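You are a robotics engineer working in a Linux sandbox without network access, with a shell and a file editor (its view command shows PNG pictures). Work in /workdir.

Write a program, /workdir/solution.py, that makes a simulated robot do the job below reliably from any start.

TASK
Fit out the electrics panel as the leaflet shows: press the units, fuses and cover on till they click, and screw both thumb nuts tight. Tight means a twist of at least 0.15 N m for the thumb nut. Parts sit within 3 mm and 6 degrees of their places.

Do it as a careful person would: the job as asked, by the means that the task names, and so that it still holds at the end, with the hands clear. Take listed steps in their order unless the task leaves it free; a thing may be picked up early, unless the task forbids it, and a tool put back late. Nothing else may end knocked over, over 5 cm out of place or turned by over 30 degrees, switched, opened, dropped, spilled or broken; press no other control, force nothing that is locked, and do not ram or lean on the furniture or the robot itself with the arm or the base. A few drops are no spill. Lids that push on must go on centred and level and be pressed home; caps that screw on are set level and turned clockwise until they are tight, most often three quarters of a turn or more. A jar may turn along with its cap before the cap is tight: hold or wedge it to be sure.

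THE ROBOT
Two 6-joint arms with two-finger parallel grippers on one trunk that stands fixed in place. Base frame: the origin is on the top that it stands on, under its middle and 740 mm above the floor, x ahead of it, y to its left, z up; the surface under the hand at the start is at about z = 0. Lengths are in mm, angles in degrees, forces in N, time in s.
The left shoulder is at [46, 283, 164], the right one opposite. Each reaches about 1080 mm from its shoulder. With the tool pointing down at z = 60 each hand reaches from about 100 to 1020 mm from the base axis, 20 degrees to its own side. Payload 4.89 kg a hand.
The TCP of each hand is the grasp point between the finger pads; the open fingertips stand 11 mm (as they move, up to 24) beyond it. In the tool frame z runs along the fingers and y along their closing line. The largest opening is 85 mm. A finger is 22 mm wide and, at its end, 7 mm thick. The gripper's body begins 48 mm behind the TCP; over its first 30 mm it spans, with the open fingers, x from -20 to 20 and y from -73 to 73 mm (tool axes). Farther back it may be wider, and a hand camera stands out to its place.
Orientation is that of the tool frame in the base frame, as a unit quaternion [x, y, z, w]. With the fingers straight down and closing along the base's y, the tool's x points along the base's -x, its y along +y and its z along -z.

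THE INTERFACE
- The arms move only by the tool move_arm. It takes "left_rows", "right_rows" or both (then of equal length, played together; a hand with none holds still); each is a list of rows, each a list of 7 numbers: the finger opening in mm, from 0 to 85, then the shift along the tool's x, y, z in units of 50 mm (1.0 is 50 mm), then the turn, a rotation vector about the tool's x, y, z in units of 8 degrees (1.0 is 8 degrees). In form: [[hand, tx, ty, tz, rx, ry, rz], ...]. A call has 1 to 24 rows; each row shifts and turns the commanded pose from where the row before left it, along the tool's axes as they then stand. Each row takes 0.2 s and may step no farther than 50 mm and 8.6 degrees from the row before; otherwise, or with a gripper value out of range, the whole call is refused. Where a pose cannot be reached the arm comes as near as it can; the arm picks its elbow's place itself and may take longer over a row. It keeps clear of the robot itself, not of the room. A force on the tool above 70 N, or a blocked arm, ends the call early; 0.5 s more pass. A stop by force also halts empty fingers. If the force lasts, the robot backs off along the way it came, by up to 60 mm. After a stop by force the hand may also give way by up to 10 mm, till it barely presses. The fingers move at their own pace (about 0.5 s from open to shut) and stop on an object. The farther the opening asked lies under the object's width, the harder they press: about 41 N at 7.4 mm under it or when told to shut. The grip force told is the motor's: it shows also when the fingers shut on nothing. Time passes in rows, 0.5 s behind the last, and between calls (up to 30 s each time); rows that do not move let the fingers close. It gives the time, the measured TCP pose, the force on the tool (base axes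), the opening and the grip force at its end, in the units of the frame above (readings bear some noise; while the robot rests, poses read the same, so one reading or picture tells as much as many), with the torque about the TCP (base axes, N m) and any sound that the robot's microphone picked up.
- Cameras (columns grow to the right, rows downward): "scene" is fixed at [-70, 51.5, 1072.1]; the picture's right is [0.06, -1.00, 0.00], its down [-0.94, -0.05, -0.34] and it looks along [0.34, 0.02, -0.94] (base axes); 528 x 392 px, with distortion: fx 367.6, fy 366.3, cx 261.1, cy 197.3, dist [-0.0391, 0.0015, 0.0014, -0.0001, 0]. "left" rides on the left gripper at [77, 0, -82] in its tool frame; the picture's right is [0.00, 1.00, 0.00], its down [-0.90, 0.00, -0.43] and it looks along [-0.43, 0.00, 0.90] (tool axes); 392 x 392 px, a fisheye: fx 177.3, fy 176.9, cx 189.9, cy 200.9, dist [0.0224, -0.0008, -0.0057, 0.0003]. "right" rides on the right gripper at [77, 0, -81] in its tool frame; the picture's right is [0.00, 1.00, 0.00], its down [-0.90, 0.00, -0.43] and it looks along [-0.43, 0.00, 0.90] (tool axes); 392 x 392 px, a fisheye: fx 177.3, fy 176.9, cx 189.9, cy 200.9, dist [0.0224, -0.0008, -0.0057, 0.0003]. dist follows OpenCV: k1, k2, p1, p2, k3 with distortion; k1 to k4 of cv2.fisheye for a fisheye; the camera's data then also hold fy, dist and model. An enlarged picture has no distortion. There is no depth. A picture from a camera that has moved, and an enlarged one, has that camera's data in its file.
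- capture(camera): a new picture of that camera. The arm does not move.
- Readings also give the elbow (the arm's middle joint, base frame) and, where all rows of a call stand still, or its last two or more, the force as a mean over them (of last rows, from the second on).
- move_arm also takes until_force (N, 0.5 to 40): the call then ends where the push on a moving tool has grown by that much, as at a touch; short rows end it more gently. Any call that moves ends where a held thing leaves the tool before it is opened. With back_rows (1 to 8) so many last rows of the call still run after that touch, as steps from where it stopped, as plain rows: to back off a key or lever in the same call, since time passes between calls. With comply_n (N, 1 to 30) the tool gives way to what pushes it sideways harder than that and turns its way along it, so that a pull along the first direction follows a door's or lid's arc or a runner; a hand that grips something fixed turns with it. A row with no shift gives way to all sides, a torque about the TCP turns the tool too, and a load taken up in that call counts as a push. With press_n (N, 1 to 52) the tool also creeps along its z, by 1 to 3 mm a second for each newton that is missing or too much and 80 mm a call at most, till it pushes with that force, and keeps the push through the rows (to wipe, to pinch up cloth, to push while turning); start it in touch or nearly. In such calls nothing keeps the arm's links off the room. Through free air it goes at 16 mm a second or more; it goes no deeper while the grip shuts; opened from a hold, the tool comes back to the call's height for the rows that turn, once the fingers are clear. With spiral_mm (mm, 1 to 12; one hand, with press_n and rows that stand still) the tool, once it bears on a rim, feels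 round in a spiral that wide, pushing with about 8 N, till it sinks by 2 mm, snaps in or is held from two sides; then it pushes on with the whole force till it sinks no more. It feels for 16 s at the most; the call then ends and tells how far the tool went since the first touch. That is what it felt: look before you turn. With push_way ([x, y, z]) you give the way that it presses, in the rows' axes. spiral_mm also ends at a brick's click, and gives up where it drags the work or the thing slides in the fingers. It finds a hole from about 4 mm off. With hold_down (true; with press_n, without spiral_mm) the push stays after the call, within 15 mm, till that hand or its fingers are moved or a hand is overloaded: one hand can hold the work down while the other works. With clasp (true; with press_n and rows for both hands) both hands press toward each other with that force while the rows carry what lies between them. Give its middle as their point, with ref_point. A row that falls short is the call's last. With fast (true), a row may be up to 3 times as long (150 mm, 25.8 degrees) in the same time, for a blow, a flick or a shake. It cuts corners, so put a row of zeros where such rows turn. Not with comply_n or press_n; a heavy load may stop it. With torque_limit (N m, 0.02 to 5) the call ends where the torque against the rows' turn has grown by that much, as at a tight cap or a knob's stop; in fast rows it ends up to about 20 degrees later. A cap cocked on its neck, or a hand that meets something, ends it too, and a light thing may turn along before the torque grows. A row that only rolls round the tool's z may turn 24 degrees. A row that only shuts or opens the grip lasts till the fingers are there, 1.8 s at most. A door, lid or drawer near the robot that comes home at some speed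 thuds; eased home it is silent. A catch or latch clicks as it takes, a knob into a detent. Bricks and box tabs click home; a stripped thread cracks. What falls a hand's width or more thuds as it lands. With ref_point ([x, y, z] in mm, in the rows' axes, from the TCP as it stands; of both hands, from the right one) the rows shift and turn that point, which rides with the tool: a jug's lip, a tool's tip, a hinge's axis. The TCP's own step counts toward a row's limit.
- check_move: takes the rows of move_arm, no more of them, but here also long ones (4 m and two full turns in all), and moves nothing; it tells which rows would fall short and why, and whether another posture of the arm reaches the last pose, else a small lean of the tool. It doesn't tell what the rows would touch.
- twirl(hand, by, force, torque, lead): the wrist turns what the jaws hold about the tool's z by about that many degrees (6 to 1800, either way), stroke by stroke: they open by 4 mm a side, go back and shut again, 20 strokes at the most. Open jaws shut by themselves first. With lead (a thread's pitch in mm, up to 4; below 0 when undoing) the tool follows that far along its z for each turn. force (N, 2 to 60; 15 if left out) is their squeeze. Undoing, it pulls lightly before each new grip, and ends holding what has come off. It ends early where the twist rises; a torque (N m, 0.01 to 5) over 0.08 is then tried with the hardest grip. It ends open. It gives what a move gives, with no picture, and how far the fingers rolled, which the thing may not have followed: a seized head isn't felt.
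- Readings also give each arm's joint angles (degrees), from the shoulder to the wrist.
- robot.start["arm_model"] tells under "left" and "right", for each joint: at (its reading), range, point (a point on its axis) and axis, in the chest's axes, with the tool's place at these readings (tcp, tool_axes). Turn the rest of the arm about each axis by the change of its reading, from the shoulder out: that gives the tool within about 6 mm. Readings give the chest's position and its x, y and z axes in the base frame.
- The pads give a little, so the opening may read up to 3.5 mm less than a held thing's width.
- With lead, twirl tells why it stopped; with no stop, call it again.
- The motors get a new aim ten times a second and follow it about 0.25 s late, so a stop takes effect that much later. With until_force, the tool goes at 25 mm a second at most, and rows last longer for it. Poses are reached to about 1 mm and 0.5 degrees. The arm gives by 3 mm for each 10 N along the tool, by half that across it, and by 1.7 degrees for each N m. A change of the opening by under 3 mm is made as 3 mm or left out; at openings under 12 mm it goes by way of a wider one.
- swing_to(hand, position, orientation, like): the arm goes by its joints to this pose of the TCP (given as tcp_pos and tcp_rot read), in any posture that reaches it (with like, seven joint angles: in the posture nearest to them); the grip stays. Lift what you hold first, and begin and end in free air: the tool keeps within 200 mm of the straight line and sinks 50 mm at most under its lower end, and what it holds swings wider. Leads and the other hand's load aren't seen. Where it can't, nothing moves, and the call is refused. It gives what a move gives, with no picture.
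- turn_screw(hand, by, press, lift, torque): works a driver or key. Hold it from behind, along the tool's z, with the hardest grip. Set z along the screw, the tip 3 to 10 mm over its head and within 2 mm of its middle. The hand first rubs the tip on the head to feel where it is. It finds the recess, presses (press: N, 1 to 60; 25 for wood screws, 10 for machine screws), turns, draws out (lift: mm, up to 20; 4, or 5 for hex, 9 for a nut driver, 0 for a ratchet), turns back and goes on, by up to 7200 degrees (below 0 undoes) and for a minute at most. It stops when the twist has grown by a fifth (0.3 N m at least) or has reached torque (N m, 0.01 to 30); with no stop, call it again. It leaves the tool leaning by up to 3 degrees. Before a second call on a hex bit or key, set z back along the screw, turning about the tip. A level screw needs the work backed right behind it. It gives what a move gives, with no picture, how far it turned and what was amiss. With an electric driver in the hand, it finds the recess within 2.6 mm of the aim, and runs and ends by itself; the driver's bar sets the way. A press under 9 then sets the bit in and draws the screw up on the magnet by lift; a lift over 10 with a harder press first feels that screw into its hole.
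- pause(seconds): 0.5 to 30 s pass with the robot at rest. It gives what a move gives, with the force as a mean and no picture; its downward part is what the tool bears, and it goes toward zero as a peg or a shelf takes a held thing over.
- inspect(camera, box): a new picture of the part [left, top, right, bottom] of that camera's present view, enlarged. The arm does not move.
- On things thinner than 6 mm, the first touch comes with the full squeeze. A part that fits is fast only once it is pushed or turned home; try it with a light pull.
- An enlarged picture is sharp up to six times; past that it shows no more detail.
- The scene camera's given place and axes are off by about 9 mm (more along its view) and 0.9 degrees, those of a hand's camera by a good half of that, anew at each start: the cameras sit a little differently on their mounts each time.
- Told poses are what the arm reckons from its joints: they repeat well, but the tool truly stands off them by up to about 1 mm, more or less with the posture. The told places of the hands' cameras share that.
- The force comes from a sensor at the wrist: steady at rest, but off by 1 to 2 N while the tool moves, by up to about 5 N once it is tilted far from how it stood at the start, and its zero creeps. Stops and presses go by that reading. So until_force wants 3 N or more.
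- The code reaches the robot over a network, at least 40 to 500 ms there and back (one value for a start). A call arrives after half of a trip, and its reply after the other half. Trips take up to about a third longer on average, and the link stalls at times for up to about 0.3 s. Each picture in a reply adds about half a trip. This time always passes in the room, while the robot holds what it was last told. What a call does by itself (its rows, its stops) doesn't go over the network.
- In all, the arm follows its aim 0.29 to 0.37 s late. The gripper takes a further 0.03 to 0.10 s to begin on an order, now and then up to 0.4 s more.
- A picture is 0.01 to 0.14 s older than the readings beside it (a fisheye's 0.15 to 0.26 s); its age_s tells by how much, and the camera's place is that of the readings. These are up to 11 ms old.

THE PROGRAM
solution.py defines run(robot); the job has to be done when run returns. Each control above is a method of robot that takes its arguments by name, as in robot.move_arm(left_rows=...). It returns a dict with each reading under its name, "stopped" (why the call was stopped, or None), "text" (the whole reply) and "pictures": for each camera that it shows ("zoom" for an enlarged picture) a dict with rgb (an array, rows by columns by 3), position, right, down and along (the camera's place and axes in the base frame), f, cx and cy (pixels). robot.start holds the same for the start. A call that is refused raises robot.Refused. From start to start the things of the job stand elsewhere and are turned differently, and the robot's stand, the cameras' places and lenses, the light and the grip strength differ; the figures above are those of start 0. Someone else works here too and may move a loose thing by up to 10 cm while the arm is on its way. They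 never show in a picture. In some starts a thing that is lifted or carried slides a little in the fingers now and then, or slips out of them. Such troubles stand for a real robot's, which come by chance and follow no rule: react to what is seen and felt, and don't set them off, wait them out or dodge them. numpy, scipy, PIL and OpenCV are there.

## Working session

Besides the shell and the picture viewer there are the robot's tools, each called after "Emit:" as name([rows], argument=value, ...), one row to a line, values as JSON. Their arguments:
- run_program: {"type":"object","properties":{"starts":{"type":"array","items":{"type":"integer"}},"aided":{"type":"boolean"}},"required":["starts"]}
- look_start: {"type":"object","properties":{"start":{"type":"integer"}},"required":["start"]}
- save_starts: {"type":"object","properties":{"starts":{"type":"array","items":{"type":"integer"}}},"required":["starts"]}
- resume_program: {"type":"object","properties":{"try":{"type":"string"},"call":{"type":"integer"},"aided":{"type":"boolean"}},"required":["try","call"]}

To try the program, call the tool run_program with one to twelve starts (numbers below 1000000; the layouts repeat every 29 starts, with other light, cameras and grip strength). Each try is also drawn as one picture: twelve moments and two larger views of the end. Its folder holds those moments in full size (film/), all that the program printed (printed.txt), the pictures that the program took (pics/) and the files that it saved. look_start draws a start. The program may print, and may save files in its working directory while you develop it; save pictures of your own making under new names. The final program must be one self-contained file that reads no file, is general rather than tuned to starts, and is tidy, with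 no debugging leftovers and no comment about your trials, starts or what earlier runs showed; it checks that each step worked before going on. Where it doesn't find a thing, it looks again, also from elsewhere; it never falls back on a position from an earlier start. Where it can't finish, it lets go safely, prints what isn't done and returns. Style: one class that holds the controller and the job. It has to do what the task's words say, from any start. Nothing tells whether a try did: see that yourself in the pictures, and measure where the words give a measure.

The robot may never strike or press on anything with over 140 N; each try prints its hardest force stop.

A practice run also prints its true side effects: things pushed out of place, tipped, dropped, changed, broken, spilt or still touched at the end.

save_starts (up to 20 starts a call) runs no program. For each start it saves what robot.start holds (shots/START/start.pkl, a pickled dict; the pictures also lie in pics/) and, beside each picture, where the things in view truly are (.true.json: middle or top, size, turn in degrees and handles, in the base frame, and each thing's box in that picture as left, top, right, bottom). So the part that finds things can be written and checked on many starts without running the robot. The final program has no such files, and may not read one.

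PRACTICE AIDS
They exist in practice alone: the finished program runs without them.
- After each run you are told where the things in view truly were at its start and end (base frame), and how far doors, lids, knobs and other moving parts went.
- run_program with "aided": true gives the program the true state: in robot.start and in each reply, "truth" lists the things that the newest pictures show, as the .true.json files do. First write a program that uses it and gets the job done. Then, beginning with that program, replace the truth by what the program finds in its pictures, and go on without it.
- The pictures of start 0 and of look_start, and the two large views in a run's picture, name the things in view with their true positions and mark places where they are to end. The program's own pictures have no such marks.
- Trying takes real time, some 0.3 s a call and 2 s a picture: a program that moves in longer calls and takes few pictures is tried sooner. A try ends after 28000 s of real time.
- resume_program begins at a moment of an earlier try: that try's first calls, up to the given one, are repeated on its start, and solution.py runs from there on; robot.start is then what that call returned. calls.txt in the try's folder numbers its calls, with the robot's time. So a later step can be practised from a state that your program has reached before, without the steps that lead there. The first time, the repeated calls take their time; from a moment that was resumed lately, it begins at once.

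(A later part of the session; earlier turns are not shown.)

```bash
cd /workdir/dev; cat src/e_regions.py src/f_grasp.py src/m_move.py
```

```text
# ----------------------------------------------------------------------------
# Finding shapes by their colours. A sight is a view whose pixels tell, for each
# colour, how much they speak for (+1) or against (-1) a surface of that colour.
# ----------------------------------------------------------------------------

COLOUR_WEIGHTS = np.float32([  # for each of the COLOURS, the weights of the terms in colour_terms
    (6.9, 7.8, 14.5, -1.8, -20.8, -3.3, 12.5, 0.1, 18.9, 1.2, 3.7, -0.8, -1.0, 3.9, 5.1, -1.2),
    (4.8, 6.4, -2.6, -0.9, -15.5, 2.9, 6.2, 8.0, -9.6, -0.1, 7.4, 1.9, -0.9, 1.1, 3.8, 2.2),
    (-0.6, 0.0, 13.2, -0.7, 7.1, -0.4, -1.1, 5.4, 10.3, -3.0, 1.6, 3.3, -0.2, -1.0, -5.9, 0.5),
    (-1.6, 4.4, 7.9, -0.1, 6.5, -1.1, 5.4, 6.0, 5.0, 2.5, 1.3, 2.1, -0.4, -1.4, -2.1, 0.7),
    (-2.9, -1.5, -3.4, 5.8, 1.9, -1.4, 7.7, -20.5, 0.5, 5.4, -4.5, -3.4, 1.5, 0.6, -1.2, 1.5),
    (-4.5, -5.1, -7.5, -1.1, 6.6, 3.5, -6.1, -1.2, 3.4, -4.3, -9.1, 0.7, 1.9, -4.1, 2.4, 0.9),
    (-3.8, -6.7, -2.3, -2.4, 8.9, 2.4, 6.3, 6.6, 1.5, -4.2, -1.6, 5.4, -0.2, 0.6, 3.1, 1.6),
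    (2.5, -18.9, -4.9, -1.0, -2.4, -1.9, -7.6, -15.9, -8.5, -3.5, -1.8, -1.0, -0.7, 4.8, 1.7, -4.1),
    (-0.8, 13.7, -14.8, 2.2, 7.7, -0.7, -23.3, 11.3, -21.5, 5.9, 3.1, -8.2, 0.0, -4.6, -6.9, -2.1)])
GROUND = [COLOURS.index("mat"), COLOURS.index("wood")]
GROUND_CHROMA = np.array([(-0.21, -0.15), (0.18, -0.26)])


def chroma(rgb):
    """Two numbers for the colour, whatever the brightness, and one for the brightness."""
    logs = np.log(rgb.astype(np.float32) + 12)
    return logs @ np.float32([[1, 0, 1 / 3], [-1, -1, 1 / 3], [0, 1, 1 / 3]])


def colour_cast(views):
    """How the colours of the mat and the board differ in these pictures from those under white light."""
    pixels = np.vstack([chroma(view.rgb[::6, ::6]).reshape(-1, 3)[:, :2] for view in views])
    cast = np.zeros(2)
    for width in (0.12, 0.09, 0.07, 0.06, 0.06):
        misses = pixels[:, None] - GROUND_CHROMA - cast
        weights = np.exp(-np.sum(misses ** 2, 2) / (2 * width ** 2))
        cast += np.einsum("ij,ijk->k", weights, misses) / weights.sum()
    return cast


def colour_terms(view, cast):
    """For each pixel: terms made of its colour, its brightness and that of the ground round it."""
    c = chroma(cv2.GaussianBlur(view.rgb, (0, 0), 0.8)) - np.float32([*cast, 4.7])
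    few = c[::8, ::8]
    ground = np.exp(-np.sum((few[..., None, :2] - GROUND_CHROMA) ** 2, -1) / (2 * 0.06 ** 2))
    sums = np.dstack([(ground * (few[..., 2:] - [-0.15, 0.15])).sum(-1), ground.sum(-1)])
    sums = cv2.GaussianBlur(sums, (0, 0), 8) + 0.2 * sums.mean((0, 1)) + [0, 1e-3]
    lit = cv2.resize(np.float32(sums[..., 0] / sums[..., 1]), c.shape[1::-1])
    u, v, b = np.moveaxis(c, -1, 0)
    s, d = np.hypot(u, v), b - lit
    return np.dstack([np.ones_like(u), u, v, b, s, d, u * u, u * v, v * v, u * b, v * b, s * b, b * b, u * d, v * d, d * d])


def evidence(view, cast):
    if "evidence" not in view.tones:
        merit = colour_terms(view, cast) @ COLOUR_WEIGHTS.T
        shares = np.exp(merit - merit.max(-1, keepdims=True))
        shares /= shares.sum(-1, keepdims=True)
        ground = shares[..., GROUND].sum(-1, keepdims=True)
        odds = np.log((shares + 0.02) / (ground + 0.3 * (1 - ground - shares).clip(0) + 0.02))
        view.tones["evidence"] = np.ascontiguousarray((odds / 3).clip(-1, 1).transpose(2, 0, 1)[:GROUND[0]])
    return view.tones["evidence"]


def sight(view, cast, point, radius, blur, solids, size=96):
    """The evidence round the point, blurred by so many mm. What the robot or the solids hide counts for nothing,
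    nor does their colour where they lie behind."""
    eye = view.camera[:3, 3]
    distance = np.linalg.norm(point - eye)
    camera = frame(eye, point - eye, view.camera[:3, 0])
    grid = np.stack(np.meshgrid(*[np.linspace(-radius, radius, size)] * 2), -1)
    plane = point + grid @ camera[:3, :2].T
    uv = project(view, plane)
    some = plane[1::3, 1::3].reshape(-1, 3)
    blind = hidden(some, eye, view.screens, 2.0) | shaded(some, eye, *view.arms)
    known = np.ones((GROUND[0], len(some)), bool)
    for s in solids:
        if gaps(eye + np.linspace(0, 1.8, 25)[:, None] * (point - eye), [s]).min() < 1.5 * radius + 20:
            front = hidden(some, eye, [s], 1.0)
            blind |= front
            if COLOURS.index(s.colour) < len(known):
                known[COLOURS.index(s.colour)] &= ~hidden(eye + 1.8 * (some - eye), eye, [s], 1.0)

    def full(mask):
        return mask.reshape(size // 3, -1).repeat(3, 0).repeat(3, 1)

    shown = in_picture(view, uv, 1) & ~full(blind)
    shown[[0, -1]] = shown[:, [0, -1]] = False
    maps = [sample(plain, uv) * shown for plain in evidence(view, cast)]
    maps = [np.dstack([np.where(full(sure), one, np.minimum(one, 0)), shown & full(sure)]) for one, sure in zip(maps, known)]
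    maps = [cv2.GaussianBlur(np.float32(one), (0, 0), blur * size / (2 * radius)) for one in maps]
    shades = sample(tone(view, max(0.8, 0.7 * radius / size * view.f / distance)), uv)
    du, dv = (cv2.Sobel(shades, cv2.CV_32F, *order) / 8 for order in ((1, 0), (0, 1)))
    streaks = np.dstack([np.sum(dv * dv - du * du, 2), -2 * np.sum(du * dv, 2)])
    streaks *= (shown / (np.sum(du * du + dv * dv, 2) + 0.07 ** 2))[..., None]
    sigma = blur * size / (2 * radius)
    return Record(f=distance * (size - 1) / (2 * radius), size=size, camera=camera, distance=distance,
                  streaks=cv2.GaussianBlur(streaks, (0, 0), sigma) * np.hypot(sigma, 1), maps=np.vstack(maps), shown=shown[size // 3:-size // 3, size // 3:-size // 3].mean())


def seen_in(s, poses, points):
    """The poses in the sight's frame, the direction toward its eye in theirs, and the points' pixels and nearness."""
    A = np.float32(inverse(s.camera) @ poses)
    v = A[:, :3, :3] @ points.T + A[:, :3, 3:]
    toward = unit(-np.einsum("mij,mi->mj", A[:, :3, :3], v.mean(2))).astype(np.float32)
    near = 1 / np.maximum(v[:, 2], 1)
    u, w = ((v[:, i] * near * np.float32(s.f) + np.float32(s.size - 1) / 2).clip(0, s.size - 1) for i in (0, 1))
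    return A, toward, u, w, near


def coverage(skin, poses, sights):
    """For each pose: the evidence summed over the shape as the sights show it, and the area that they show."""
    total = np.zeros((len(poses), 2))
    for s in sights:
        _, toward, u, w, near = seen_in(s, poses, skin.points)
        areas = np.maximum(toward @ skin.facing.T, 0) * skin.seen[(toward @ DIRECTIONS.T).argmax(1)] * near ** 2
        found = cv2.remap(s.maps, u, w + np.float32(skin.colours * s.size), cv2.INTER_LINEAR)
        total += (areas[:, None] @ found)[:, 0] * s.distance ** 2
    return total.T


def likeness(sketch, poses, sights):
    """For each pose: how well the streaks in the sights run along the shape's edges (1 at best)."""
    total = np.zeros(len(poses))
    for s in sights:
        A, toward, u, w, _ = seen_in(s, poses, sketch.points)
        du, dw = np.moveaxis(A[:, :2, :3] @ sketch.ways.T, 1, 0)
        found = cv2.remap(s.streaks, u, w, cv2.INTER_LINEAR)
        along = (found[..., 0] * (du * du - dw * dw) + found[..., 1] * 2 * du * dw) / (du * du + dw * dw + 1e-6)
        lengths = sketch.lengths[(toward @ DIRECTIONS.T).argmax(1)]
        total += np.sum(lengths * along.clip(-0.3, 1), 1) / (0.7 * lengths.sum(1) + 0.3 * sketch.usual)
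    return total / len(sights)


def jittered(poses, spread, random):
    steps = random.normal(size=(len(poses), 6)) * spread * random.uniform(0.2, 1.2, (len(poses), 1))
    result = poses.copy()
    result[:, :3, :3] = turn(steps[:, 3:]) @ poses[:, :3, :3]
    result[:, :3, 3] += steps[:, :3]
    return result


def climb(merit, poses, spread, counts, random, tries=6):
    """Improves ever fewer of the best poses by ever smaller random steps. Returns them, the best first."""
    merits = merit(poses)
    for count, scale in zip(counts, np.geomspace(1, 0.25, len(counts))):
        best = np.argsort(-merits)[:count]
        poses, merits = poses[best], merits[best]
        trials = jittered(poses.repeat(tries, 0), np.multiply(spread, scale), random)
        gains = merit(trials).reshape(-1, tries)
        better = gains.max(1) > merits
        poses[better] = trials.reshape(-1, tries, 4, 4)[better, gains.argmax(1)[better]]
        merits = np.maximum(merits, gains.max(1))
    return poses[np.argsort(-merits)], -np.sort(-merits)


# ----------------------------------------------------------------------------
# Ways to hold a part. A grasp is the tool's pose in the part's frame.
# ----------------------------------------------------------------------------

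HALF_TURN = pose(rotation=turn(Z * 180))
FINGER_ENDS = [0, 1, 2, 6]  # which of the gripper's solids are the pads and their carriers


def face_of(part, hold):
    """A grid over the face that a pad may press on, in the plane through the part's middle."""
    up = hold.low + (np.arange(16) + 0.5) / 16 * (hold.high - hold.low) - part.shape.size[2] / 2
    across = ((np.arange(21) + 0.5) / 21 - 0.5) * (hold.breadth or 8)
    return up[:, None, None] * Z + across[:, None] * np.cross(Z, hold.axis)


def firmness(part, hold, tools):
    """How well these grasps hold: more for a large patch under the pads, less for one beside the part's middle."""
    inside = np.einsum("nij,abj->nabi", np.linalg.inv(tools)[:, :3], np.insert(face_of(part, hold), 3, 1, axis=2))
    aside = inside[..., 0]
    under = (np.abs(aside) < 11) & (inside[..., 2] < tip_reach(hold.width))
    if not hold.breadth:
        under &= under.all(2, keepdims=True)
    area = under.mean((1, 2)) * (hold.high - hold.low) * (hold.breadth or 8)
    lever = np.sum(aside * under, (1, 2)) / (under.sum((1, 2)) + 1e-9) + np.einsum("ni,ni->n", tools[:, :3, 0], tools[:, :3, 3])
    return np.where(area > 14, 0.5 * np.log(area.clip(1, 400) / 400) - np.abs(lever) / 25, -np.inf)


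def grasps_of(part, hold, way, centred=False):
    """Grasps by a pair of faces with the fingers along the way, at all depths and places that hold."""
    R = frame((0, 0, 0), way, np.cross(hold.axis, way))[:3, :3]
    aside, _, along = (face_of(part, hold).reshape(-1, 3) @ R).T
    bites = [bite for bite in np.geomspace(3, 28, 14) if bite < np.ptp(along) + 6]
    places = [0] if centred else aside.mean() + np.linspace(-1, 1, 15) * min(np.ptp(aside) / 2 + 8, 35)
    tools = np.array([pose(R @ (s, 0, along.min() + bite - tip_reach(hold.width)), R) for bite in bites for s in places])
    worth = firmness(part, hold, tools)
    return Record(hold=hold, tools=tools[worth > -np.inf], worth=worth[worth > -np.inf])


def holds_of(part, axis, count):
    """The part's pairs of faces; of a round one, that many from this axis on."""
    if part.holds[0].breadth:
        return part.holds
    return [Record(**{**vars(part.holds[0]), "axis": turn(Z * 180 * i / count) @ axis}) for i in range(count)]


def top_grasps(part, axis):
    """The grasps from above by which a part can be fitted."""
    return [grasps_of(part, hold, -Z, centred=True) for hold in holds_of(part, axis, 2)]


def room_beside(hold, tools, other):
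    """The gaps between fingers that hold a part at each of the tools and those that come for it by the other grasps."""
    mine = [gripper(hold.width)[i] for i in FINGER_ENDS]
    theirs = [fingers(other.hold.width + 10, other.hold.width)[i] for i in FINGER_ENDS]
    poses = np.linalg.inv(tools)[:, None] @ other.tools
    crossing = angle_between(poses[..., :3, 2], Z) < 55
    return np.where(crossing, -np.inf, separation(theirs, poses.reshape(-1, 4, 4), mine).reshape(crossing.shape))


def handover_worth(gap):
    return np.where(gap > 0.6, 0.35 * np.log(gap.clip(0.1, 4) / 4), -np.inf)


def onward_worth(part, hold, tools):
    """How well the other hand could take the part from above out of each of these grasps."""
    return np.max([(other.worth + handover_worth(room_beside(hold, tools, other))).max(1) for other in top_grasps(part, hold.axis)], 0)


class PanelFitter:
    """Fits out the electrics panel. A step that fails raises RuntimeError and is tried again."""

    def __init__(self, robot):
        self.robot = robot
        self.reading = robot.start
        self.random = np.random.default_rng(0)
        self.aim = {hand: self.tool(hand) for hand in HANDS}
        self.jaws = {hand: 85.0 for hand in HANDS}
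        self.held = {hand: None for hand in HANDS}
        self.lens = {hand: robot.start["pictures"][hand] for hand in HANDS}
        self.told_mount = {hand: inverse(self.tool(hand)) @ camera_pose(self.lens[hand]) for hand in HANDS}
        self.mount = dict(self.told_mount)
        self.fixtures = {"room": ROOM + STAND, "unseen": UNSEEN}
        self.cast, self.panel = {}, {}
        self.parts = new_parts()

    # ------------------------------------------------------------------------
    # Readings and plain moves
    # ------------------------------------------------------------------------

    def tool(self, hand):
        return pose(self.reading[hand + "_tcp_pos"], Rotation.from_quat(self.reading[hand + "_tcp_rot"]).as_matrix())

    def joints(self, hand):
        return np.delete(np.array(self.reading[hand + "_joint angles"], float), 2)

    def opening(self, hand):
        return self.reading[hand + "_opening"]

    def force(self, hand):
        return np.array(self.reading.get(hand + "_mean force") or self.reading[hand + "_contact_force"], float)

    def call(self, control, **arguments):
        try:
            self.reading = getattr(self.robot, control)(**arguments)
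        except self.robot.Refused as refusal:
            raise RuntimeError(f"{control} was refused: {refusal}") from refusal
        return self.reading

    def take_aim(self, hand):
        """After a call that ended by feel, the aim is where the tool would spring to without its load."""
        T = self.tool(hand)
        self.aim[hand] = moved(T, -T[:3, :3] @ (self.force(hand) @ T[:3, :3] * [0.15, 0.15, 0.3]))

    def follow(self, hand, poses, **options):
        """Plays the poses as rows. Returns why that stopped, or None."""
        for first in range(0, len(poses), 24):
            some = poses[first:first + 24]
            steps = [inverse(A) @ B for A, B in zip([self.aim[hand]] + some, some)]
            rows = [np.r_[self.jaws[hand], step[:3, 3] / 50, turn_of(step) / 8].tolist() for step in steps]
            stopped = self.call("move_arm", **{hand + "_rows": rows}, **options)["stopped"]
            self.aim[hand] = some[-1]
            if stopped or "press_n" in options:
                self.take_aim(hand)
            if stopped:
                return stopped
        return None

    def line(self, A, B, step=48.0):
        change = difference(B, A)
        count = int(max(np.linalg.norm(change[:3]) / step, np.linalg.norm(change[3:]) / min(8.0, step / 3))) + 1
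        return [nudged(A, change * (i + 1) / count) for i in range(count)]

    def travel(self, hand, poses, exact):
        """Moves through free air. If it has to be exact, what is left over at the end is made up for."""
        goal = poses[-1]
        for _ in range(3):
            stopped = self.follow(hand, poses + [goal] * (exact < 2))
            if stopped:
                raise RuntimeError(f"the {hand} hand was stopped: {stopped}")
            miss = difference(goal, self.tool(hand))
            if max(np.linalg.norm(miss[:3]), np.linalg.norm(miss[3:])) <= exact:
                return
            self.aim[hand] = self.tool(hand)
            poses = self.line(self.aim[hand], goal)
        if np.linalg.norm(miss[:3]) > exact + 4:
            raise RuntimeError(f"the {hand} hand falls short")

    def slide(self, hand, T, step=48.0, exact=4.0):
        self.travel(hand, self.line(self.aim[hand], T, step), exact)

    def rest(self, hand, rows=2):
        self.follow(hand, [self.aim[hand]] * rows)

    def grip(self, hand, opening):
        self.jaws[hand] = float(np.clip(opening, 0, 85))
        self.rest(hand, 1)
        return self.opening(hand)

    def feel(self, hand, T, force=4.0, step=2.0):
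        """Goes toward T till it touches something. Tells whether it did."""
        return self.follow(hand, self.line(self.aim[hand], T, step), until_force=force) is not None

    # ------------------------------------------------------------------------
    # Keeping clear of things
    # ------------------------------------------------------------------------

    def obstacles(self, but=None, near=None):
        """The solids of all that is known, or of what is near (a point, a distance)."""
        solids = [s for group in self.fixtures.values() for s in group]
        for part in self.parts:
            if part.pose is not None and part is not but and not part.hand:
                solids += placed(part.shape.solids, part.pose)
        return [s for s in solids if near is None or gaps(near[0], [s]) < near[1]]

    def load_balls(self, hand):
        balls, part = hand_balls(self.opening(hand)), self.held[hand]
        if part:
            balls = np.vstack([balls, np.c_[apply(part.in_hand, part.balls[:, :3]), part.balls[:, 3]]])
        return balls

    def room(self, hand, joints, solids, other=None, bare=False):
        """For rows of joint angles: the least gap between the arm and the solids, itself and the other arm."""
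        extra = np.zeros((0, 4)) if bare else self.load_balls(hand)
        middles, radii = arm_balls(hand, joints, extra)
        least = (gaps(middles[:, FIXED_BALLS:], solids) - radii[FIXED_BALLS:]).min(1)
        pairs = [(slice(WRIST_BALLS, None), middles[:, :TRUNK_BALLS], radii[:TRUNK_BALLS])]
        if other is not None:
            pairs.append((slice(None), *arm_balls(OTHER[hand], other, self.load_balls(OTHER[hand]))))
        for mine, theirs, their_radii in pairs:
            apart = np.linalg.norm(middles[:, mine, None] - theirs[:, None], axis=-1)
            least = np.minimum(least, (apart - radii[mine, None] - their_radii).min((1, 2)))
        return least

    def route(self, hand, goal):
        """Joint angles along a clear way to the goal: straight, over the top, or by a detour."""
        start, solids, other = self.joints(hand), self.obstacles(), self.joints(OTHER[hand])
        ends = self.room(hand, [start, goal], solids, other)

        def clear(corners):
            way = np.vstack([np.linspace(a, b, int(np.abs((b - a) * JOINT_SWING).max() / 12) + 2)
                             for a, b in zip(corners, corners[1:])])
            if wrist_reach(way).min() < min(LEAST_REACH, wrist_reach(start)) - 5:
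                return None
            tools = arm_links(hand, way)[0][:, :3, 3]
            margin = np.minimum(*(end - 2 + np.linalg.norm(tools - at, axis=1) / 8
                                  for end, at in zip(ends, tools[[0, -1]]))).clip(None, 22)
            fine = all((self.room(hand, way[i::4], solids, other) >= margin[i::4]).all()
                       for i in range(min(4, len(way))))
            return way if fine else None

        def raised(q, height):
            T = arm_links(hand, q)[0][0]
            q_up = solve_arm(hand, moved(T, Z * max(height - T[2, 3], 0)))
            return q if q_up is None else q_up

        tries = [[start, goal]] + [[start, raised(start, h), raised(goal, h), goal] for h in (130, 220, 330, 450)]
        for spread in np.linspace(5, 45, 150):
            ups = [raised(q, self.random.uniform(0, 400)) for q in (start, goal)]
            detour = ups[0] + (ups[1] - ups[0]) * self.random.random(6) + self.random.normal(0, spread, 6)
            tries.append([start, ups[0], detour.clip(*JOINT_RANGE.T), ups[1], goal])
        return next((way for way in map(clear, tries) if way is not None), None)

    def go(self, hand, T, opening=None, exact=4.0):
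        """Takes the tool to T by a clear way; the other arm makes room if it has to."""
        goal = solve_arm(hand, T)
        if goal is None:
            raise RuntimeError(f"the {hand} hand cannot reach there")
        way = self.route(hand, goal)
        if way is None:
            raise RuntimeError(f"there is no clear way for the {hand} hand")
        if opening is not None:
            self.jaws[hand] = float(np.clip(opening, 0, 85))
        poses, last = [], self.aim[hand]
        tools = list(arm_links(hand, way)[0][:-1]) + [T]
        for here, ahead in zip(tools, tools[1:]):
            if len(self.line(last, ahead)) > 1:
                poses += self.line(last, here)
                last = here
        self.travel(hand, poses + self.line(last, T), exact)

    def park(self, hand, joints=RESTING):
        if np.abs(self.joints(hand) - joints).max() > 3:
            self.go(hand, arm_links(hand, joints)[0][0])

    def make_room(self, hand, point):
        """Takes the other arm out of the way of work at the point."""
        other = OTHER[hand]
        if np.linalg.norm(point[:2] - ARM_BASE[:2] * [1, SIDE[other]]) < 430:
            self.park(other, STOWED)
        elif self.joints(other)[0] < 100:
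            self.park(other)

    # ------------------------------------------------------------------------
    # Pictures
    # ------------------------------------------------------------------------

    def look(self, hand, point, radius):
        """An enlarged picture, from where the hand is, of a ball round the point."""
        lens, camera = self.lens[hand], self.tool(hand) @ self.mount[hand]
        ray = apply(inverse(camera), point)
        middle = fisheye_pixel(lens, ray)
        half = max(16.0, lens["f"] * np.arctan(radius / np.linalg.norm(ray)))
        middle = middle.clip(half, lens["rgb"].shape[0] - half)
        window = [int(round(v)) for v in np.r_[middle - half, middle + half]]
        picture = self.robot.inspect(camera=hand, box=window)["pictures"]["zoom"]
        tool = camera_pose(picture) @ inverse(self.told_mount[hand])
        return Record(rgb=picture["rgb"], f=picture["f"], centre=np.array([picture["cx"], picture["cy"]]),
                      hand=hand, tool=tool, camera=tool @ self.mount[hand], tones={},
                      screens=placed(gripper(self.opening(hand))[:-1], tool), arms=self.arms_in_view(hand, self.joints(hand)))

    def arms_in_view(self, hand, joints):
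        own = arm_balls(hand, joints, np.zeros((0, 4)))
        other = arm_balls(OTHER[hand], self.joints(OTHER[hand]), hand_balls(self.opening(OTHER[hand])))
        return np.vstack([own[0][0, :TRUNK_BALLS], other[0][0]]), np.r_[own[1][:TRUNK_BALLS], other[1]]

    def camera_at(self, hand, position, yaw):
        """The pose, fingers down, that puts the hand's camera at the position."""
        T = pointing_down((0, 0, 0), yaw)
        return moved(T, position - (T @ self.mount[hand])[:3, 3])
```

```bash
cd /workdir/dev; cat src/n_look.py src/o_hold.py
```

```text
    def vantages(self, hand, point, radius, count):
        """Tool poses from which the hand's camera sees a ball round the point from different sides."""
        options = []
        for yaw, bearing, slant, farther in itertools.product(range(0, 360, 30), (0, -50, 50, -95, 95), (28, 12), (0, 80)):
            way = turn(Z * (yaw + bearing)) @ turn(Y * -slant) @ Z
            T = self.camera_at(hand, point + (185 + radius + farther) * way, yaw)
            q = solve_arm(hand, T)
            if q is not None:
                aside = angle_between(-way, (T @ self.mount[hand])[:3, 2]) + radius / 3
                options.append((T, q, way, slant / 4 - farther / 10 - 2 * max(aside - 45, 0)))
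        if not options:
            return []
        poses, joints, ways, merits = (np.array(column) for column in zip(*options))
        solids = self.obstacles()
        merits[self.room(hand, joints, solids, self.joints(OTHER[hand])) < 24] = -np.inf
        ring = point + np.c_[outline(6) * radius * 0.6, np.full(6, 5)]
        tall = [s for s in solids if s.corners[..., 2].max() > 60 and gaps(point, [s]) > 0]
        chosen, last, spread = [], self.joints(hand), np.full(len(poses), 42.0)
        while len(chosen) < count:
            worth = merits + spread - np.abs((joints - last) * JOINT_SWING).max(1) / (30 if chosen else 60)
            best = worth.argmax()
            if worth[best] < -60:
                break
            eye = (poses[best] @ self.mount[hand])[:3, 3]
            merits[best] = -np.inf
            if np.mean(hidden(ring, eye, tall) | shaded(ring, eye, *self.arms_in_view(hand, joints[best]))) < 0.3:
                chosen.append(poses[best])
                last, spread = joints[best], np.minimum(spread, angle_between(ways, ways[best]))
        return chosen

    def survey(self, stations):
        """Pictures of the table from above, two from each station (a hand and its camera's place)."""
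        views = []
        for hand, place in stations:
            self.make_room(hand, np.array(place))
            self.go(hand, self.camera_at(hand, np.array([*place, 400.0]), 0), 85, exact=1.9)
            views += [self.look(hand, np.array([*place, 0.0]) + [30, aside, 0], 175) for aside in (-135, 135)]
        return views

    def panel_views(self, hand, panel):
        """Pairs of pictures of the panel, with the hand turned differently for each."""
        self.make_room(hand, panel[:3, 3])
        pairs = []
        for yaw, aside in ((-75, 80), (-20, -80), (40, 80), (95, -80)):
            turned = yaw * -SIDE[hand]
            place = apply(panel, (-10, aside * SIDE[hand], 300)) + turn(Z * turned) @ X * -45
            self.go(hand, self.camera_at(hand, place, turned), 85, exact=1.9)
            pairs.append([self.look(hand, apply(panel, spot), 95) for spot in PANEL_SPOTS])
        return pairs

    def sights(self, views, point, radius, blur, solids=(), size=96):
        """The sights of the point in those views that show it."""
        views = [view for view in views if in_picture(view, project(view, point), -radius * view.f / 900)]
        sights = [sight(view, self.cast[view.hand], point, radius, blur, solids, size) for view in views]
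        return [s for s in sights if s.shown > 0.15]

    def find_fixture(self, model, views, middle, spread, solids):
        """Where a big thing that stands level is, within the spread (x, y, yaw) of the middle."""
        point = middle + model.hull.mean(0)
        sights = self.sights(views, point, max(spread) + max(model.size) / 2 + 30, 5, solids, 144)
        poses = np.array([pose(middle + [x, y, 0], turn(Z * yaw))
                          for x, y, yaw in self.random.uniform(-1, 1, (500, 3)) * spread])
        scale = coverage(model.skin, poses, sights)[1].mean() + 1000

        def merit(some):
            astray = np.maximum(np.abs(turn_of(some)[:, 2]) - spread[2], 0)
            return coverage(model.skin, some, sights)[0] / scale + 2 * likeness(model.sketch, some, sights) - astray / 10

        poses, merits = climb(merit, poses, (16, 16, 0, 0, 0, 3), (24, 16, 10, 8, 6, 4, 4, 3, 3), self.random)
        return poses[0], merits[0]

    def calibrate(self, hand, panel, pairs):
        """Finds from the pairs of views how the hand's camera truly sits, and the panel as this arm reckons it."""
        seen = []
        for views in pairs:
            sights = [s for view, spot in zip(views, PANEL_SPOTS)
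                      for s in self.sights([view], apply(panel, spot), 105, 1.5, size=144)]
            poses = jittered(panel[None].repeat(300, 0), (8, 8, 8, 0.2, 0.2, 1.5), self.random)
            poses, _ = climb(lambda some: coverage(PANEL.skin, some, sights)[0], poses, (2.5, 2.5, 4, 0.3, 0.3, 0.8),
                             (12, 8, 6, 4, 4, 3, 3, 3), self.random)
            T, borne = fit_edges(PANEL, poses[0], views, (2.5, 2, 1.5, 1, 1, 0.8), play=0.05, slack=(30,) * 6)
            if borne > 0.4:
                seen.append((views[0].tool, inverse(views[0].camera) @ T))
        if len(seen) < 3:
            raise RuntimeError(f"the {hand} camera did not make out the panel")

        def unpack(x):
            return nudged(self.told_mount[hand], x[:6]), pose((x[6], x[7], 0), turn(Z * x[8]))

        def misses(x):
            mount, T = unpack(x)
            return np.r_[np.concatenate([difference(tool @ mount @ there, T) / ([0.5] * 3 + [0.12] * 3)
                                         for tool, there in seen]), x[:6] / ([8] * 3 + [0.7] * 3)]

        result = least_squares(misses, np.r_[np.zeros(6), panel[:2, 3], turn_of(panel)[2]])
        self.mount[hand], self.panel[hand] = unpack(result.x)

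    def settled(self, model, poses, ground):
        """The poses raised or lowered till the shape rests on the ground."""
        points = model.hull[::len(model.hull) // 60 + 1] @ poses[:, :3, :3].transpose(0, 2, 1) + poses[:, None, :3, 3]
        result = poses.copy()
        result[:, 2, 3] -= (points[..., 2] - heights(points, ground)).min(1)
        return result

    def guesses(self, model, point, spread, count):
        """Ways in which a part may lie near the point: mostly on one of its faces, else leaning."""
        faces = np.array([turn(v) for v in ((0, 0, 0), (0, 0, 0), (180, 0, 0), (90, 0, 0), (-90, 0, 0), (0, 90, 0), (0, -90, 0))])
        leans = self.random.normal(0, 25, (count, 3)) * (self.random.random((count, 1)) < 0.6)
        poses = np.tile(pose(point), (count, 1, 1))
        poses[:, :3, :3] = (turn(Z * self.random.uniform(0, 360, (count, 1))) @ turn(leans)
                            @ faces[self.random.integers(len(faces), size=count)])
        poses[:, :2, 3] += self.random.normal(0, spread / 2, (count, 2))
        return poses

    def search(self, part, views, point, spread, fine):
        """The pose near the point that best explains the views, and how well it does (0 to 1)."""
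        model, radius = part.shape, part.radius
        solids = self.obstacles(but=part, near=(point, 250))
        ground = [s for s in solids if gaps(point, [s]) < radius + spread + 10 and s.corners[..., 2].max() < point[2] + radius]
        screens = [s for s in solids if COLOURS.index(s.colour) not in GROUND]
        sights = self.sights(views, point, 1.25 * radius + spread + 5, radius / 14, screens)
        if not sights:
            return None, 0.0
        scale = len(sights) * np.prod(model.size) ** (2 / 3)

        def merit(poses):
            hovering = poses[:, 2, 3] - self.settled(model, poses, ground)[:, 2, 3]
            return coverage(model.skin, poses, sights)[0] / scale + 1.5 * likeness(model.sketch, poses, sights) - 0.2 * np.log1p((hovering / (4 + radius / 8)) ** 2)

        poses = self.settled(model, self.guesses(model, point, spread, 700), ground)
        step = radius / 10 + spread / 5
        poses, merits = climb(merit, poses, (step, step, step, 14, 14, 14), (70, 50, 40, 30, 24, 20, 16, 16), self.random)
        if not fine:
            gain, area = coverage(model.skin, poses[:1], sights)
            shown = area[0] / (area[0] + 0.1 * scale)
            return poses[0], shown * (0.4 * gain[0] / (area[0] + 1) + likeness(model.sketch, poses[:1], sights)[0] * min(scale / (area[0] + 1), 2))
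        views = [Record(**{**vars(view), "screens": view.screens + screens}) for view in views]
        reaches = np.array([3, 2.2, 1.6, 1.2, 1, 0.8]) * np.clip(radius / 25, 0.6, 1.4)
        fits = [fit_edges(model, T, views, reaches) for T in distinct(part, poses)[:5]]
        scores = np.array([borne for _, borne in fits]) + 0.3 * merit(np.array([T for T, _ in fits]))
        return fits[scores.argmax()]

    def blobs(self, part, views):
        """Places where the views show a patch of about the part's size and colour, the clearest first."""
        skin, solids, size = part.shape.skin, self.obstacles(but=part), np.sort(part.shape.size)
        areas = np.bincount(skin.colours, np.linalg.norm(skin.facing, axis=1))
        floors = [s for s in solids if s.corners[..., 2].max() < 60]
        found = []
        for view, colour in itertools.product(views, np.flatnonzero(areas > 0.2 * areas.sum())):
            eye, shown = view.camera[:3, 3], evidence(view, self.cast[view.hand])[colour].clip(0)
            for s in solids[len(ROOM):] + view.screens:
                corners = s.corners.reshape(-1, 3)
                alike = s.colour == COLOURS[colour] or corners[:, 2].max() > 80 or {s.colour, COLOURS[colour]} == {"dark", "light"}
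                if alike and apply(inverse(view.camera), corners)[:, 2].min() > 20:
                    cv2.fillConvexPoly(shown, cv2.convexHull(project(view, corners).astype(np.int32)), 0)
            sigma = np.sqrt(size[1] * size[2]) / 3 * view.f / eye[2]
            response = cv2.GaussianBlur(shown, (0, 0), sigma) - cv2.GaussianBlur(shown, (0, 0), 2 * sigma)
            peaks = np.argwhere((response > 0.04) & (response == cv2.dilate(response, np.ones((9, 9)))))
            rays = np.c_[(peaks[:, ::-1] - view.centre) / view.f, np.ones(len(peaks))] @ view.camera[:3, :3].T
            points = eye + rays * (10 - eye[2]) / rays[:, 2:]
            points = eye + rays * (heights(points, floors)[:, None] + (size[0] + size[1]) / 4 - eye[2]) / rays[:, 2:]
            right_edge = self.panel["right"][1, 3] - 570
            fine = (points[:, 0] > 20) & (points[:, 1] > right_edge) & ~shaded(points, eye, *view.arms) & (gaps(points, solids) > -3)
            found += zip(response[tuple(peaks[fine].T)], points[fine])
        places = []
        for _, point in sorted(found, key=lambda blob: -blob[0]):
            if all(np.linalg.norm(point - other) > 0.7 * part.radius + 4 for other in places):
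                places.append(point)
        return places

    def spot_parts(self, views):
        """Finds roughly how the missing parts lie, the large ones first so that nothing small is seen in them."""
        for part in sorted(self.parts, key=lambda part: -part.radius):
            if part.pose is None:
                results = []
                for point in self.blobs(part, views)[:5]:
                    results.append(self.search(part, views, point, 3 + part.radius / 4, fine=False))
                T, quality = max(results, key=lambda result: result[1], default=(None, 0))
                part.pose, part.results = T if quality > 0.3 else None, results

    # ------------------------------------------------------------------------
    # Taking parts
    # ------------------------------------------------------------------------

    def examine(self, part):
        """Looks at a part from close by and from several sides, to find just how it lies."""
        point = part.pose[:3, 3]
        for hand in self.hands_for(point):
            self.make_room(hand, point)
            views = []
            for T in self.vantages(hand, point, part.radius, 3):
                self.go(hand, T, 85, exact=1.9)
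                views.append(self.look(hand, point, 1.15 * part.radius + 16))
            for _ in range(2 * (len(views) > 1)):
                T, borne = self.search(part, views, point, 6, fine=True)
                if borne > 0.45:
                    part.pose = T
                    return hand
        raise RuntimeError("it was not made out from close by")

    def hands_for(self, point):
        """Both hands, first the one that is better placed to work at the point."""
        reaches = {hand: np.linalg.norm(point[:2] - ARM_BASE[:2] * [1, SIDE[hand]]) for hand in HANDS}
        return sorted(HANDS, key=lambda hand: reaches[hand] + 1000 * (reaches[hand] < 270))

    def arm_worth(self, hand, poses, solids, other=None):
        """How well the arm takes the tool to all these poses: less near joint ends and near things."""
        joints = [solve_arm(hand, T) for T in poses]
        if any(q is None for q in joints) or np.ptp(joints, axis=0).max() > 70:
            return -np.inf
        room = self.room(hand, joints, solids, other, bare=True).min()
        spare = np.minimum(joints - JOINT_RANGE[:, 0], JOINT_RANGE[:, 1] - joints).min()
        return -np.inf if room < 8 or spare < 3 else min(room, 30) / 30 + min(spare, 25) / 50 - 1.5

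    def seatings(self, part, hand, hold, grasp):
        """The tool poses, with their worth and the best first, at which a part held like this sits in its place."""
        lean, seat = angle_between(grasp[:3, 2], -Z), self.panel[hand] @ part.seat
        over = np.linalg.norm((grasp[:3, 3] + grasp[:3, 2] * (tip_reach(hold.width) - 5))[:2])
        if lean > (6 if part.name == "thumb nut" else 20) or over > (2.5 if part.name == "thumb nut" else 9):
            return []
        solids = self.obstacles(but=part, near=(seat[:3, 3], 400))
        tools = np.array([seat @ turned @ grasp for turned in part.turns])
        clear = separation(fingers(hold.width + 8, hold.width), tools, solids)
        options = [(self.arm_worth(hand, [T, moved(T, 60 * Z)], solids) + min(gap, 3) / 4 - lean / 20, T)
                   for T, gap in zip(tools, clear) if gap > 0.8]
        return sorted([option for option in options if option[0] > -np.inf], key=lambda option: -option[0])

    def plan_pick(self, part, hands):
        """Yields ways to pick the part up, the best first."""
        centre, down = part.pose[:3, 3], -part.pose[2, :3]
        around = self.obstacles(but=part, near=(centre, 160))
        floors = [s for s in around if s.colour in ("mat", "wood") and np.ptp(s.corners[..., 0]) > 200]
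        others = [s for s in around if not any(s is floor for floor in floors)]
        options = []
        for hold in holds_of(part, unit(np.cross(Z, down) + 1e-6 * X), 6):
            if abs(hold.axis @ down) > (0.7 if hold.breadth else 0.45):
                continue
            steepest = unit(down - hold.axis * (hold.axis @ down))
            square = max([Z, -Z, np.cross(Z, hold.axis), np.cross(hold.axis, Z)], key=lambda way: way @ down)
            leans = [turn(hold.axis * angle) @ steepest for angle in (0, 12, -12, 25, -25)]
            for way in [square] + [way for way in leans if angle_between(way, square) > 7]:
                if angle_between(way, down) > 50:
                    continue
                g = grasps_of(part, hold, way, centred=angle_between(way, -Z) < 1 and not hold.breadth)
                worth = g.worth - angle_between(way, down) / 60 - min(angle_between(way, square), 30) / 40
                tools, rooms = part.pose @ g.tools, np.array([7.0, 4.5, 3.0])
                rooms = rooms[hold.width + 2 * rooms <= 85]
                above = separation(gripper(hold.width), tools, floors)
                keep = np.flatnonzero(above > 0.4)
                keep = keep[np.argsort(-worth[keep])[:70]]
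                if not len(keep):
                    continue
                gaps_ = np.array([np.minimum(separation(fingers(hold.width + 2 * room, hold.width), tools[keep], others) + 0.5,
                                             separation(gripper(hold.width + 2 * room), g.tools[keep], part.shape.solids))
                                  for room in rooms])
                worth = worth[keep] + np.where(gaps_.max(0) > 1.5, 0.6 * np.log(gaps_.max(0).clip(1, 6) / 6), -np.inf)
                onward = np.maximum(onward_worth(part, hold, g.tools[keep]), -3) - 1
                for direct, total in ((True, worth), (False, worth + onward)):
                    if direct and angle_between(way, -Z) > 20:
                        continue
                    for i in np.argsort(-total)[:4]:
                        if total[i] > -np.inf:
                            options += [Record(worth=total[i] - 0.3 * rank, hand=hand, hold=hold, grasp=g.tools[keep[i]] @ flip,
                                               opening=hold.width + 2 * rooms[gaps_[:, i].argmax()], above=above[keep[i]], direct=direct)
                                        for rank, hand in enumerate(hands) for flip in (np.eye(4), HALF_TURN)]
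        solids, checked = self.obstacles(but=part), []
        for option in sorted(options, key=lambda option: -option.worth):
            while checked and max(c.worth for c in checked) > option.worth:
                checked.sort(key=lambda c: c.worth)
                yield checked.pop()
            T = part.pose @ option.grasp
            option.worth += self.arm_worth(option.hand, [T, backed(T, 50), moved(T, 60 * Z)], solids)
            if option.worth > -np.inf and separation(gripper(option.opening)[-3:], T[None], around)[0] > 6:
                if not option.direct or self.seatings(part, option.hand, option.hold, option.grasp):
                    checked.append(option)
        yield from sorted(checked, key=lambda c: -c.worth)

    def in_reach(self, hand, T):
        """Asks the robot whether its own guard lets the tool go straight on to T."""
        step = inverse(self.aim[hand]) @ T
        row = np.r_[self.jaws[hand], step[:3, 3] / 50, turn_of(step) / 8].tolist()
        return "fall short" not in self.robot.check_move(**{hand + "_rows": [row]})["text"]

    def pick(self, part):
        seen_by = self.examine(part)
        for plan in itertools.islice(self.plan_pick(part, [seen_by, OTHER[seen_by]]), 6):
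            hand, T = plan.hand, part.pose @ plan.grasp
            rise = 22 + tip_reach(plan.hold.width) - apply(inverse(plan.grasp), part.shape.hull)[:, 2].min()
            self.make_room(hand, T[:3, 3])
            try:
                self.go(hand, backed(T, rise), plan.opening, exact=1.9)
            except RuntimeError:
                continue
            if self.in_reach(hand, T):
                break
        else:
            raise RuntimeError("no way was found to grasp it")
        view = self.look(hand, part.pose[:3, 3], 1.1 * part.radius + 10)
        view.screens += [s for s in self.obstacles(but=part, near=(T[:3, 3], 150)) if COLOURS.index(s.colour) not in GROUND]
        found, borne = fit_edges(part.shape, part.pose, [view], (2.5, 2, 1.5, 1, 0.8), 0.15, (2, 2, 0.1, 0.2, 0.2, 1))
        if borne < 0.35 or np.linalg.norm(difference(found, part.pose)[:3]) > 4:
            self.slide(hand, backed(self.aim[hand], 30))
            raise RuntimeError("it is no longer where it was")
        part.pose, T = found, found @ plan.grasp
        self.slide(hand, backed(T, rise - 18), exact=1.9)
        self.close_on(hand, part, plan.hold, T, plan.opening, 3.0 if plan.above < 2.5 else 0.0)
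        self.slide(hand, moved(self.aim[hand], 12 * Z), step=6)
        self.slide(hand, moved(self.aim[hand], 45 * Z), step=20)
        self.measure_held(part)

    def close_on(self, hand, part, hold, T, opening, beyond):
        """Feels its way on to T, or a little beyond till it touches, and shuts the fingers on the part."""
        start, advance = self.aim[hand], tip_reach(hold.width) - tip_reach(opening)
        touched = self.feel(hand, backed(T, 3), step=5)
        if not touched:
            touched = self.feel(hand, backed(T, -beyond - (beyond > 0) * advance), step=1)
        if touched:
            self.slide(hand, self.unloaded(hand, advance + 0.5))
        if (T[:3, 3] - self.tool(hand)[:3, 3]) @ T[:3, 2] > 3.5:
            self.slide(hand, start)
            raise RuntimeError("the fingers met something on the way")
        if not -4 < self.grip(hand, hold.width - 12) - hold.width < 1.5:
            self.grip(hand, opening)
            self.slide(hand, start)
            raise RuntimeError("the fingers did not shut on it")
        in_hand = inverse(self.tool(hand)) @ part.pose
        if part.hand:
            self.held[part.hand] = None
        part.hand, part.hold, part.in_hand, self.held[hand] = hand, hold, self.between_pads(hold, in_hand), part

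    def unloaded(self, hand, gap):
        """Where the tool clears by the gap what it now presses on."""
        T = self.tool(hand)
        return backed(T, gap)

    def between_pads(self, hold, in_hand):
        """A part's pose in the tool frame once the pads have centred it and turned its faces to them."""
        R = in_hand[:3, :3]
        axis = R @ hold.axis if hold.breadth else unit(Y - R[:, 2] * R[1, 2])
        swing = unit(np.cross(axis, Y * np.sign(axis[1]))) * angle_between(axis, Y * np.sign(axis[1]))
        return pose(in_hand[:3, 3] * [1, 0, 1], turn(swing) @ R)

    def measure_held(self, part):
        """Finds from the hand's own camera how the part sits between the pads."""
        hand = part.hand
        if not -4 < self.opening(hand) - part.hold.width < 1.5:
            raise RuntimeError("it has slipped out of the fingers")
        self.rest(hand)
        view = self.look(hand, (self.tool(hand) @ part.in_hand)[:3, 3], min(1.1 * part.radius + 8, 75))
        T, borne = fit_edges(part.shape, view.tool @ part.in_hand, [view], (2.5, 2, 1.5, 1, 0.8, 0.6), 0.05,
                             (1, 1, 1, 0.5, 2, 0.5), view.tool[:3, :3])
        self.note("held", part, view, T, borne)
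        if borne > 0.35:
            part.in_hand = inverse(view.tool) @ T
        return view

    def plan_handover(self, part):
        """The other hand's grasp, and the part's pose at which both arms reach it well."""
        giver, taker, held_by = part.hand, OTHER[part.hand], inverse(part.in_hand)
        options = []
        for g in top_grasps(part, part.hold.axis):
            worth = g.worth + handover_worth(room_beside(part.hold, held_by[None], g)[0])
            for i in np.argsort(-worth)[:3]:
                for grasp in (g.tools[i], g.tools[i] @ HALF_TURN):
                    if worth[i] > -np.inf and self.seatings(part, taker, g.hold, grasp):
                        options.append((worth[i], g.hold, grasp))
        for hold in holds_of(part, part.hold.axis, 2) if not options else ():
            for way in (Z, np.cross(Z, hold.axis), np.cross(hold.axis, Z)):
                g = grasps_of(part, hold, way)
                worth = g.worth + handover_worth(room_beside(part.hold, held_by[None], g)[0]) + onward_worth(part, hold, g.tools)
                options += [(worth.max(), hold, g.tools[worth.argmax()] @ flip) for flip in (np.eye(4), HALF_TURN)]
        solids, best = self.obstacles(), (-np.inf,)
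        for worth, hold, grasp in sorted(options, key=lambda option: -option[0])[:6]:
            if worth <= best[0] or separation(gripper(hold.width + 12), (part.in_hand @ grasp)[None], gripper(part.hold.width)[-4:])[0] < 10:
                continue
            ways = {giver: held_by[:3, 2], taker: grasp[:3, 2]}
            across = unit(ways["right"] - ways["left"])
            for _ in range(120):
                down = ways["right"] + ways["left"] + self.random.normal(0, 0.35, 3)
                R = turn(self.random.normal(0, 14, 3)) @ frame((0, 0, 0), Y, -Z)[:3, :3] @ frame((0, 0, 0), across, down)[:3, :3].T
                P = pose(self.random.uniform((190, -130, 130), (380, 130, 290)), R)
                A, B = P @ held_by, P @ grasp
                total = worth + self.arm_worth(giver, [A, backed(A, 50)], solids) - P[2, 3] / 400
                if total > best[0]:
                    total += self.arm_worth(taker, [B, backed(B, 60)], solids, solve_arm(giver, A))
                    if total > best[0] and min(separation(gripper(60), np.array([A, B]), solids)) > 25:
                        best = (total, hold, grasp, P)
        if best[0] == -np.inf:
            raise RuntimeError("no way was found to hand it over")
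        return best[1:]

    def hand_over(self, part):
        giver, taker = part.hand, OTHER[part.hand]
        hold, grasp, P = self.plan_handover(part)
        self.park(taker)
        self.go(giver, P @ inverse(part.in_hand), exact=1.9)
        self.measure_held(part)
        part.pose, width = self.tool(giver) @ part.in_hand, part.hold.width
        opening, T = min(hold.width + 12, 85), part.pose @ grasp
        rise = 22 + tip_reach(hold.width) - apply(inverse(grasp), part.shape.hull)[:, 2].min()
        self.go(taker, backed(T, rise), opening, exact=1.9)
        view = self.look(taker, part.pose[:3, 3], 1.1 * part.radius + 14)
        view.screens += placed(gripper(self.opening(giver)), self.tool(giver))
        found, borne = fit_edges(part.shape, part.pose, [view], (3, 2.5, 2, 1.5, 1, 0.8), 0.1, (1, 1, 1, 0.3, 0.3, 0.3))
        self.note("taker", part, view, found, borne)
        if borne > 0.35:
            part.pose = found
        T = part.pose @ grasp
        self.slide(taker, backed(T, rise - 16), exact=1.9)
        self.close_on(taker, part, hold, T, opening, 2.5 if part.name.endswith("fuse") else 0.0)
        self.grip(giver, width + 14)
        self.slide(giver, backed(self.aim[giver], 50), step=20)
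        self.measure_held(part)
```

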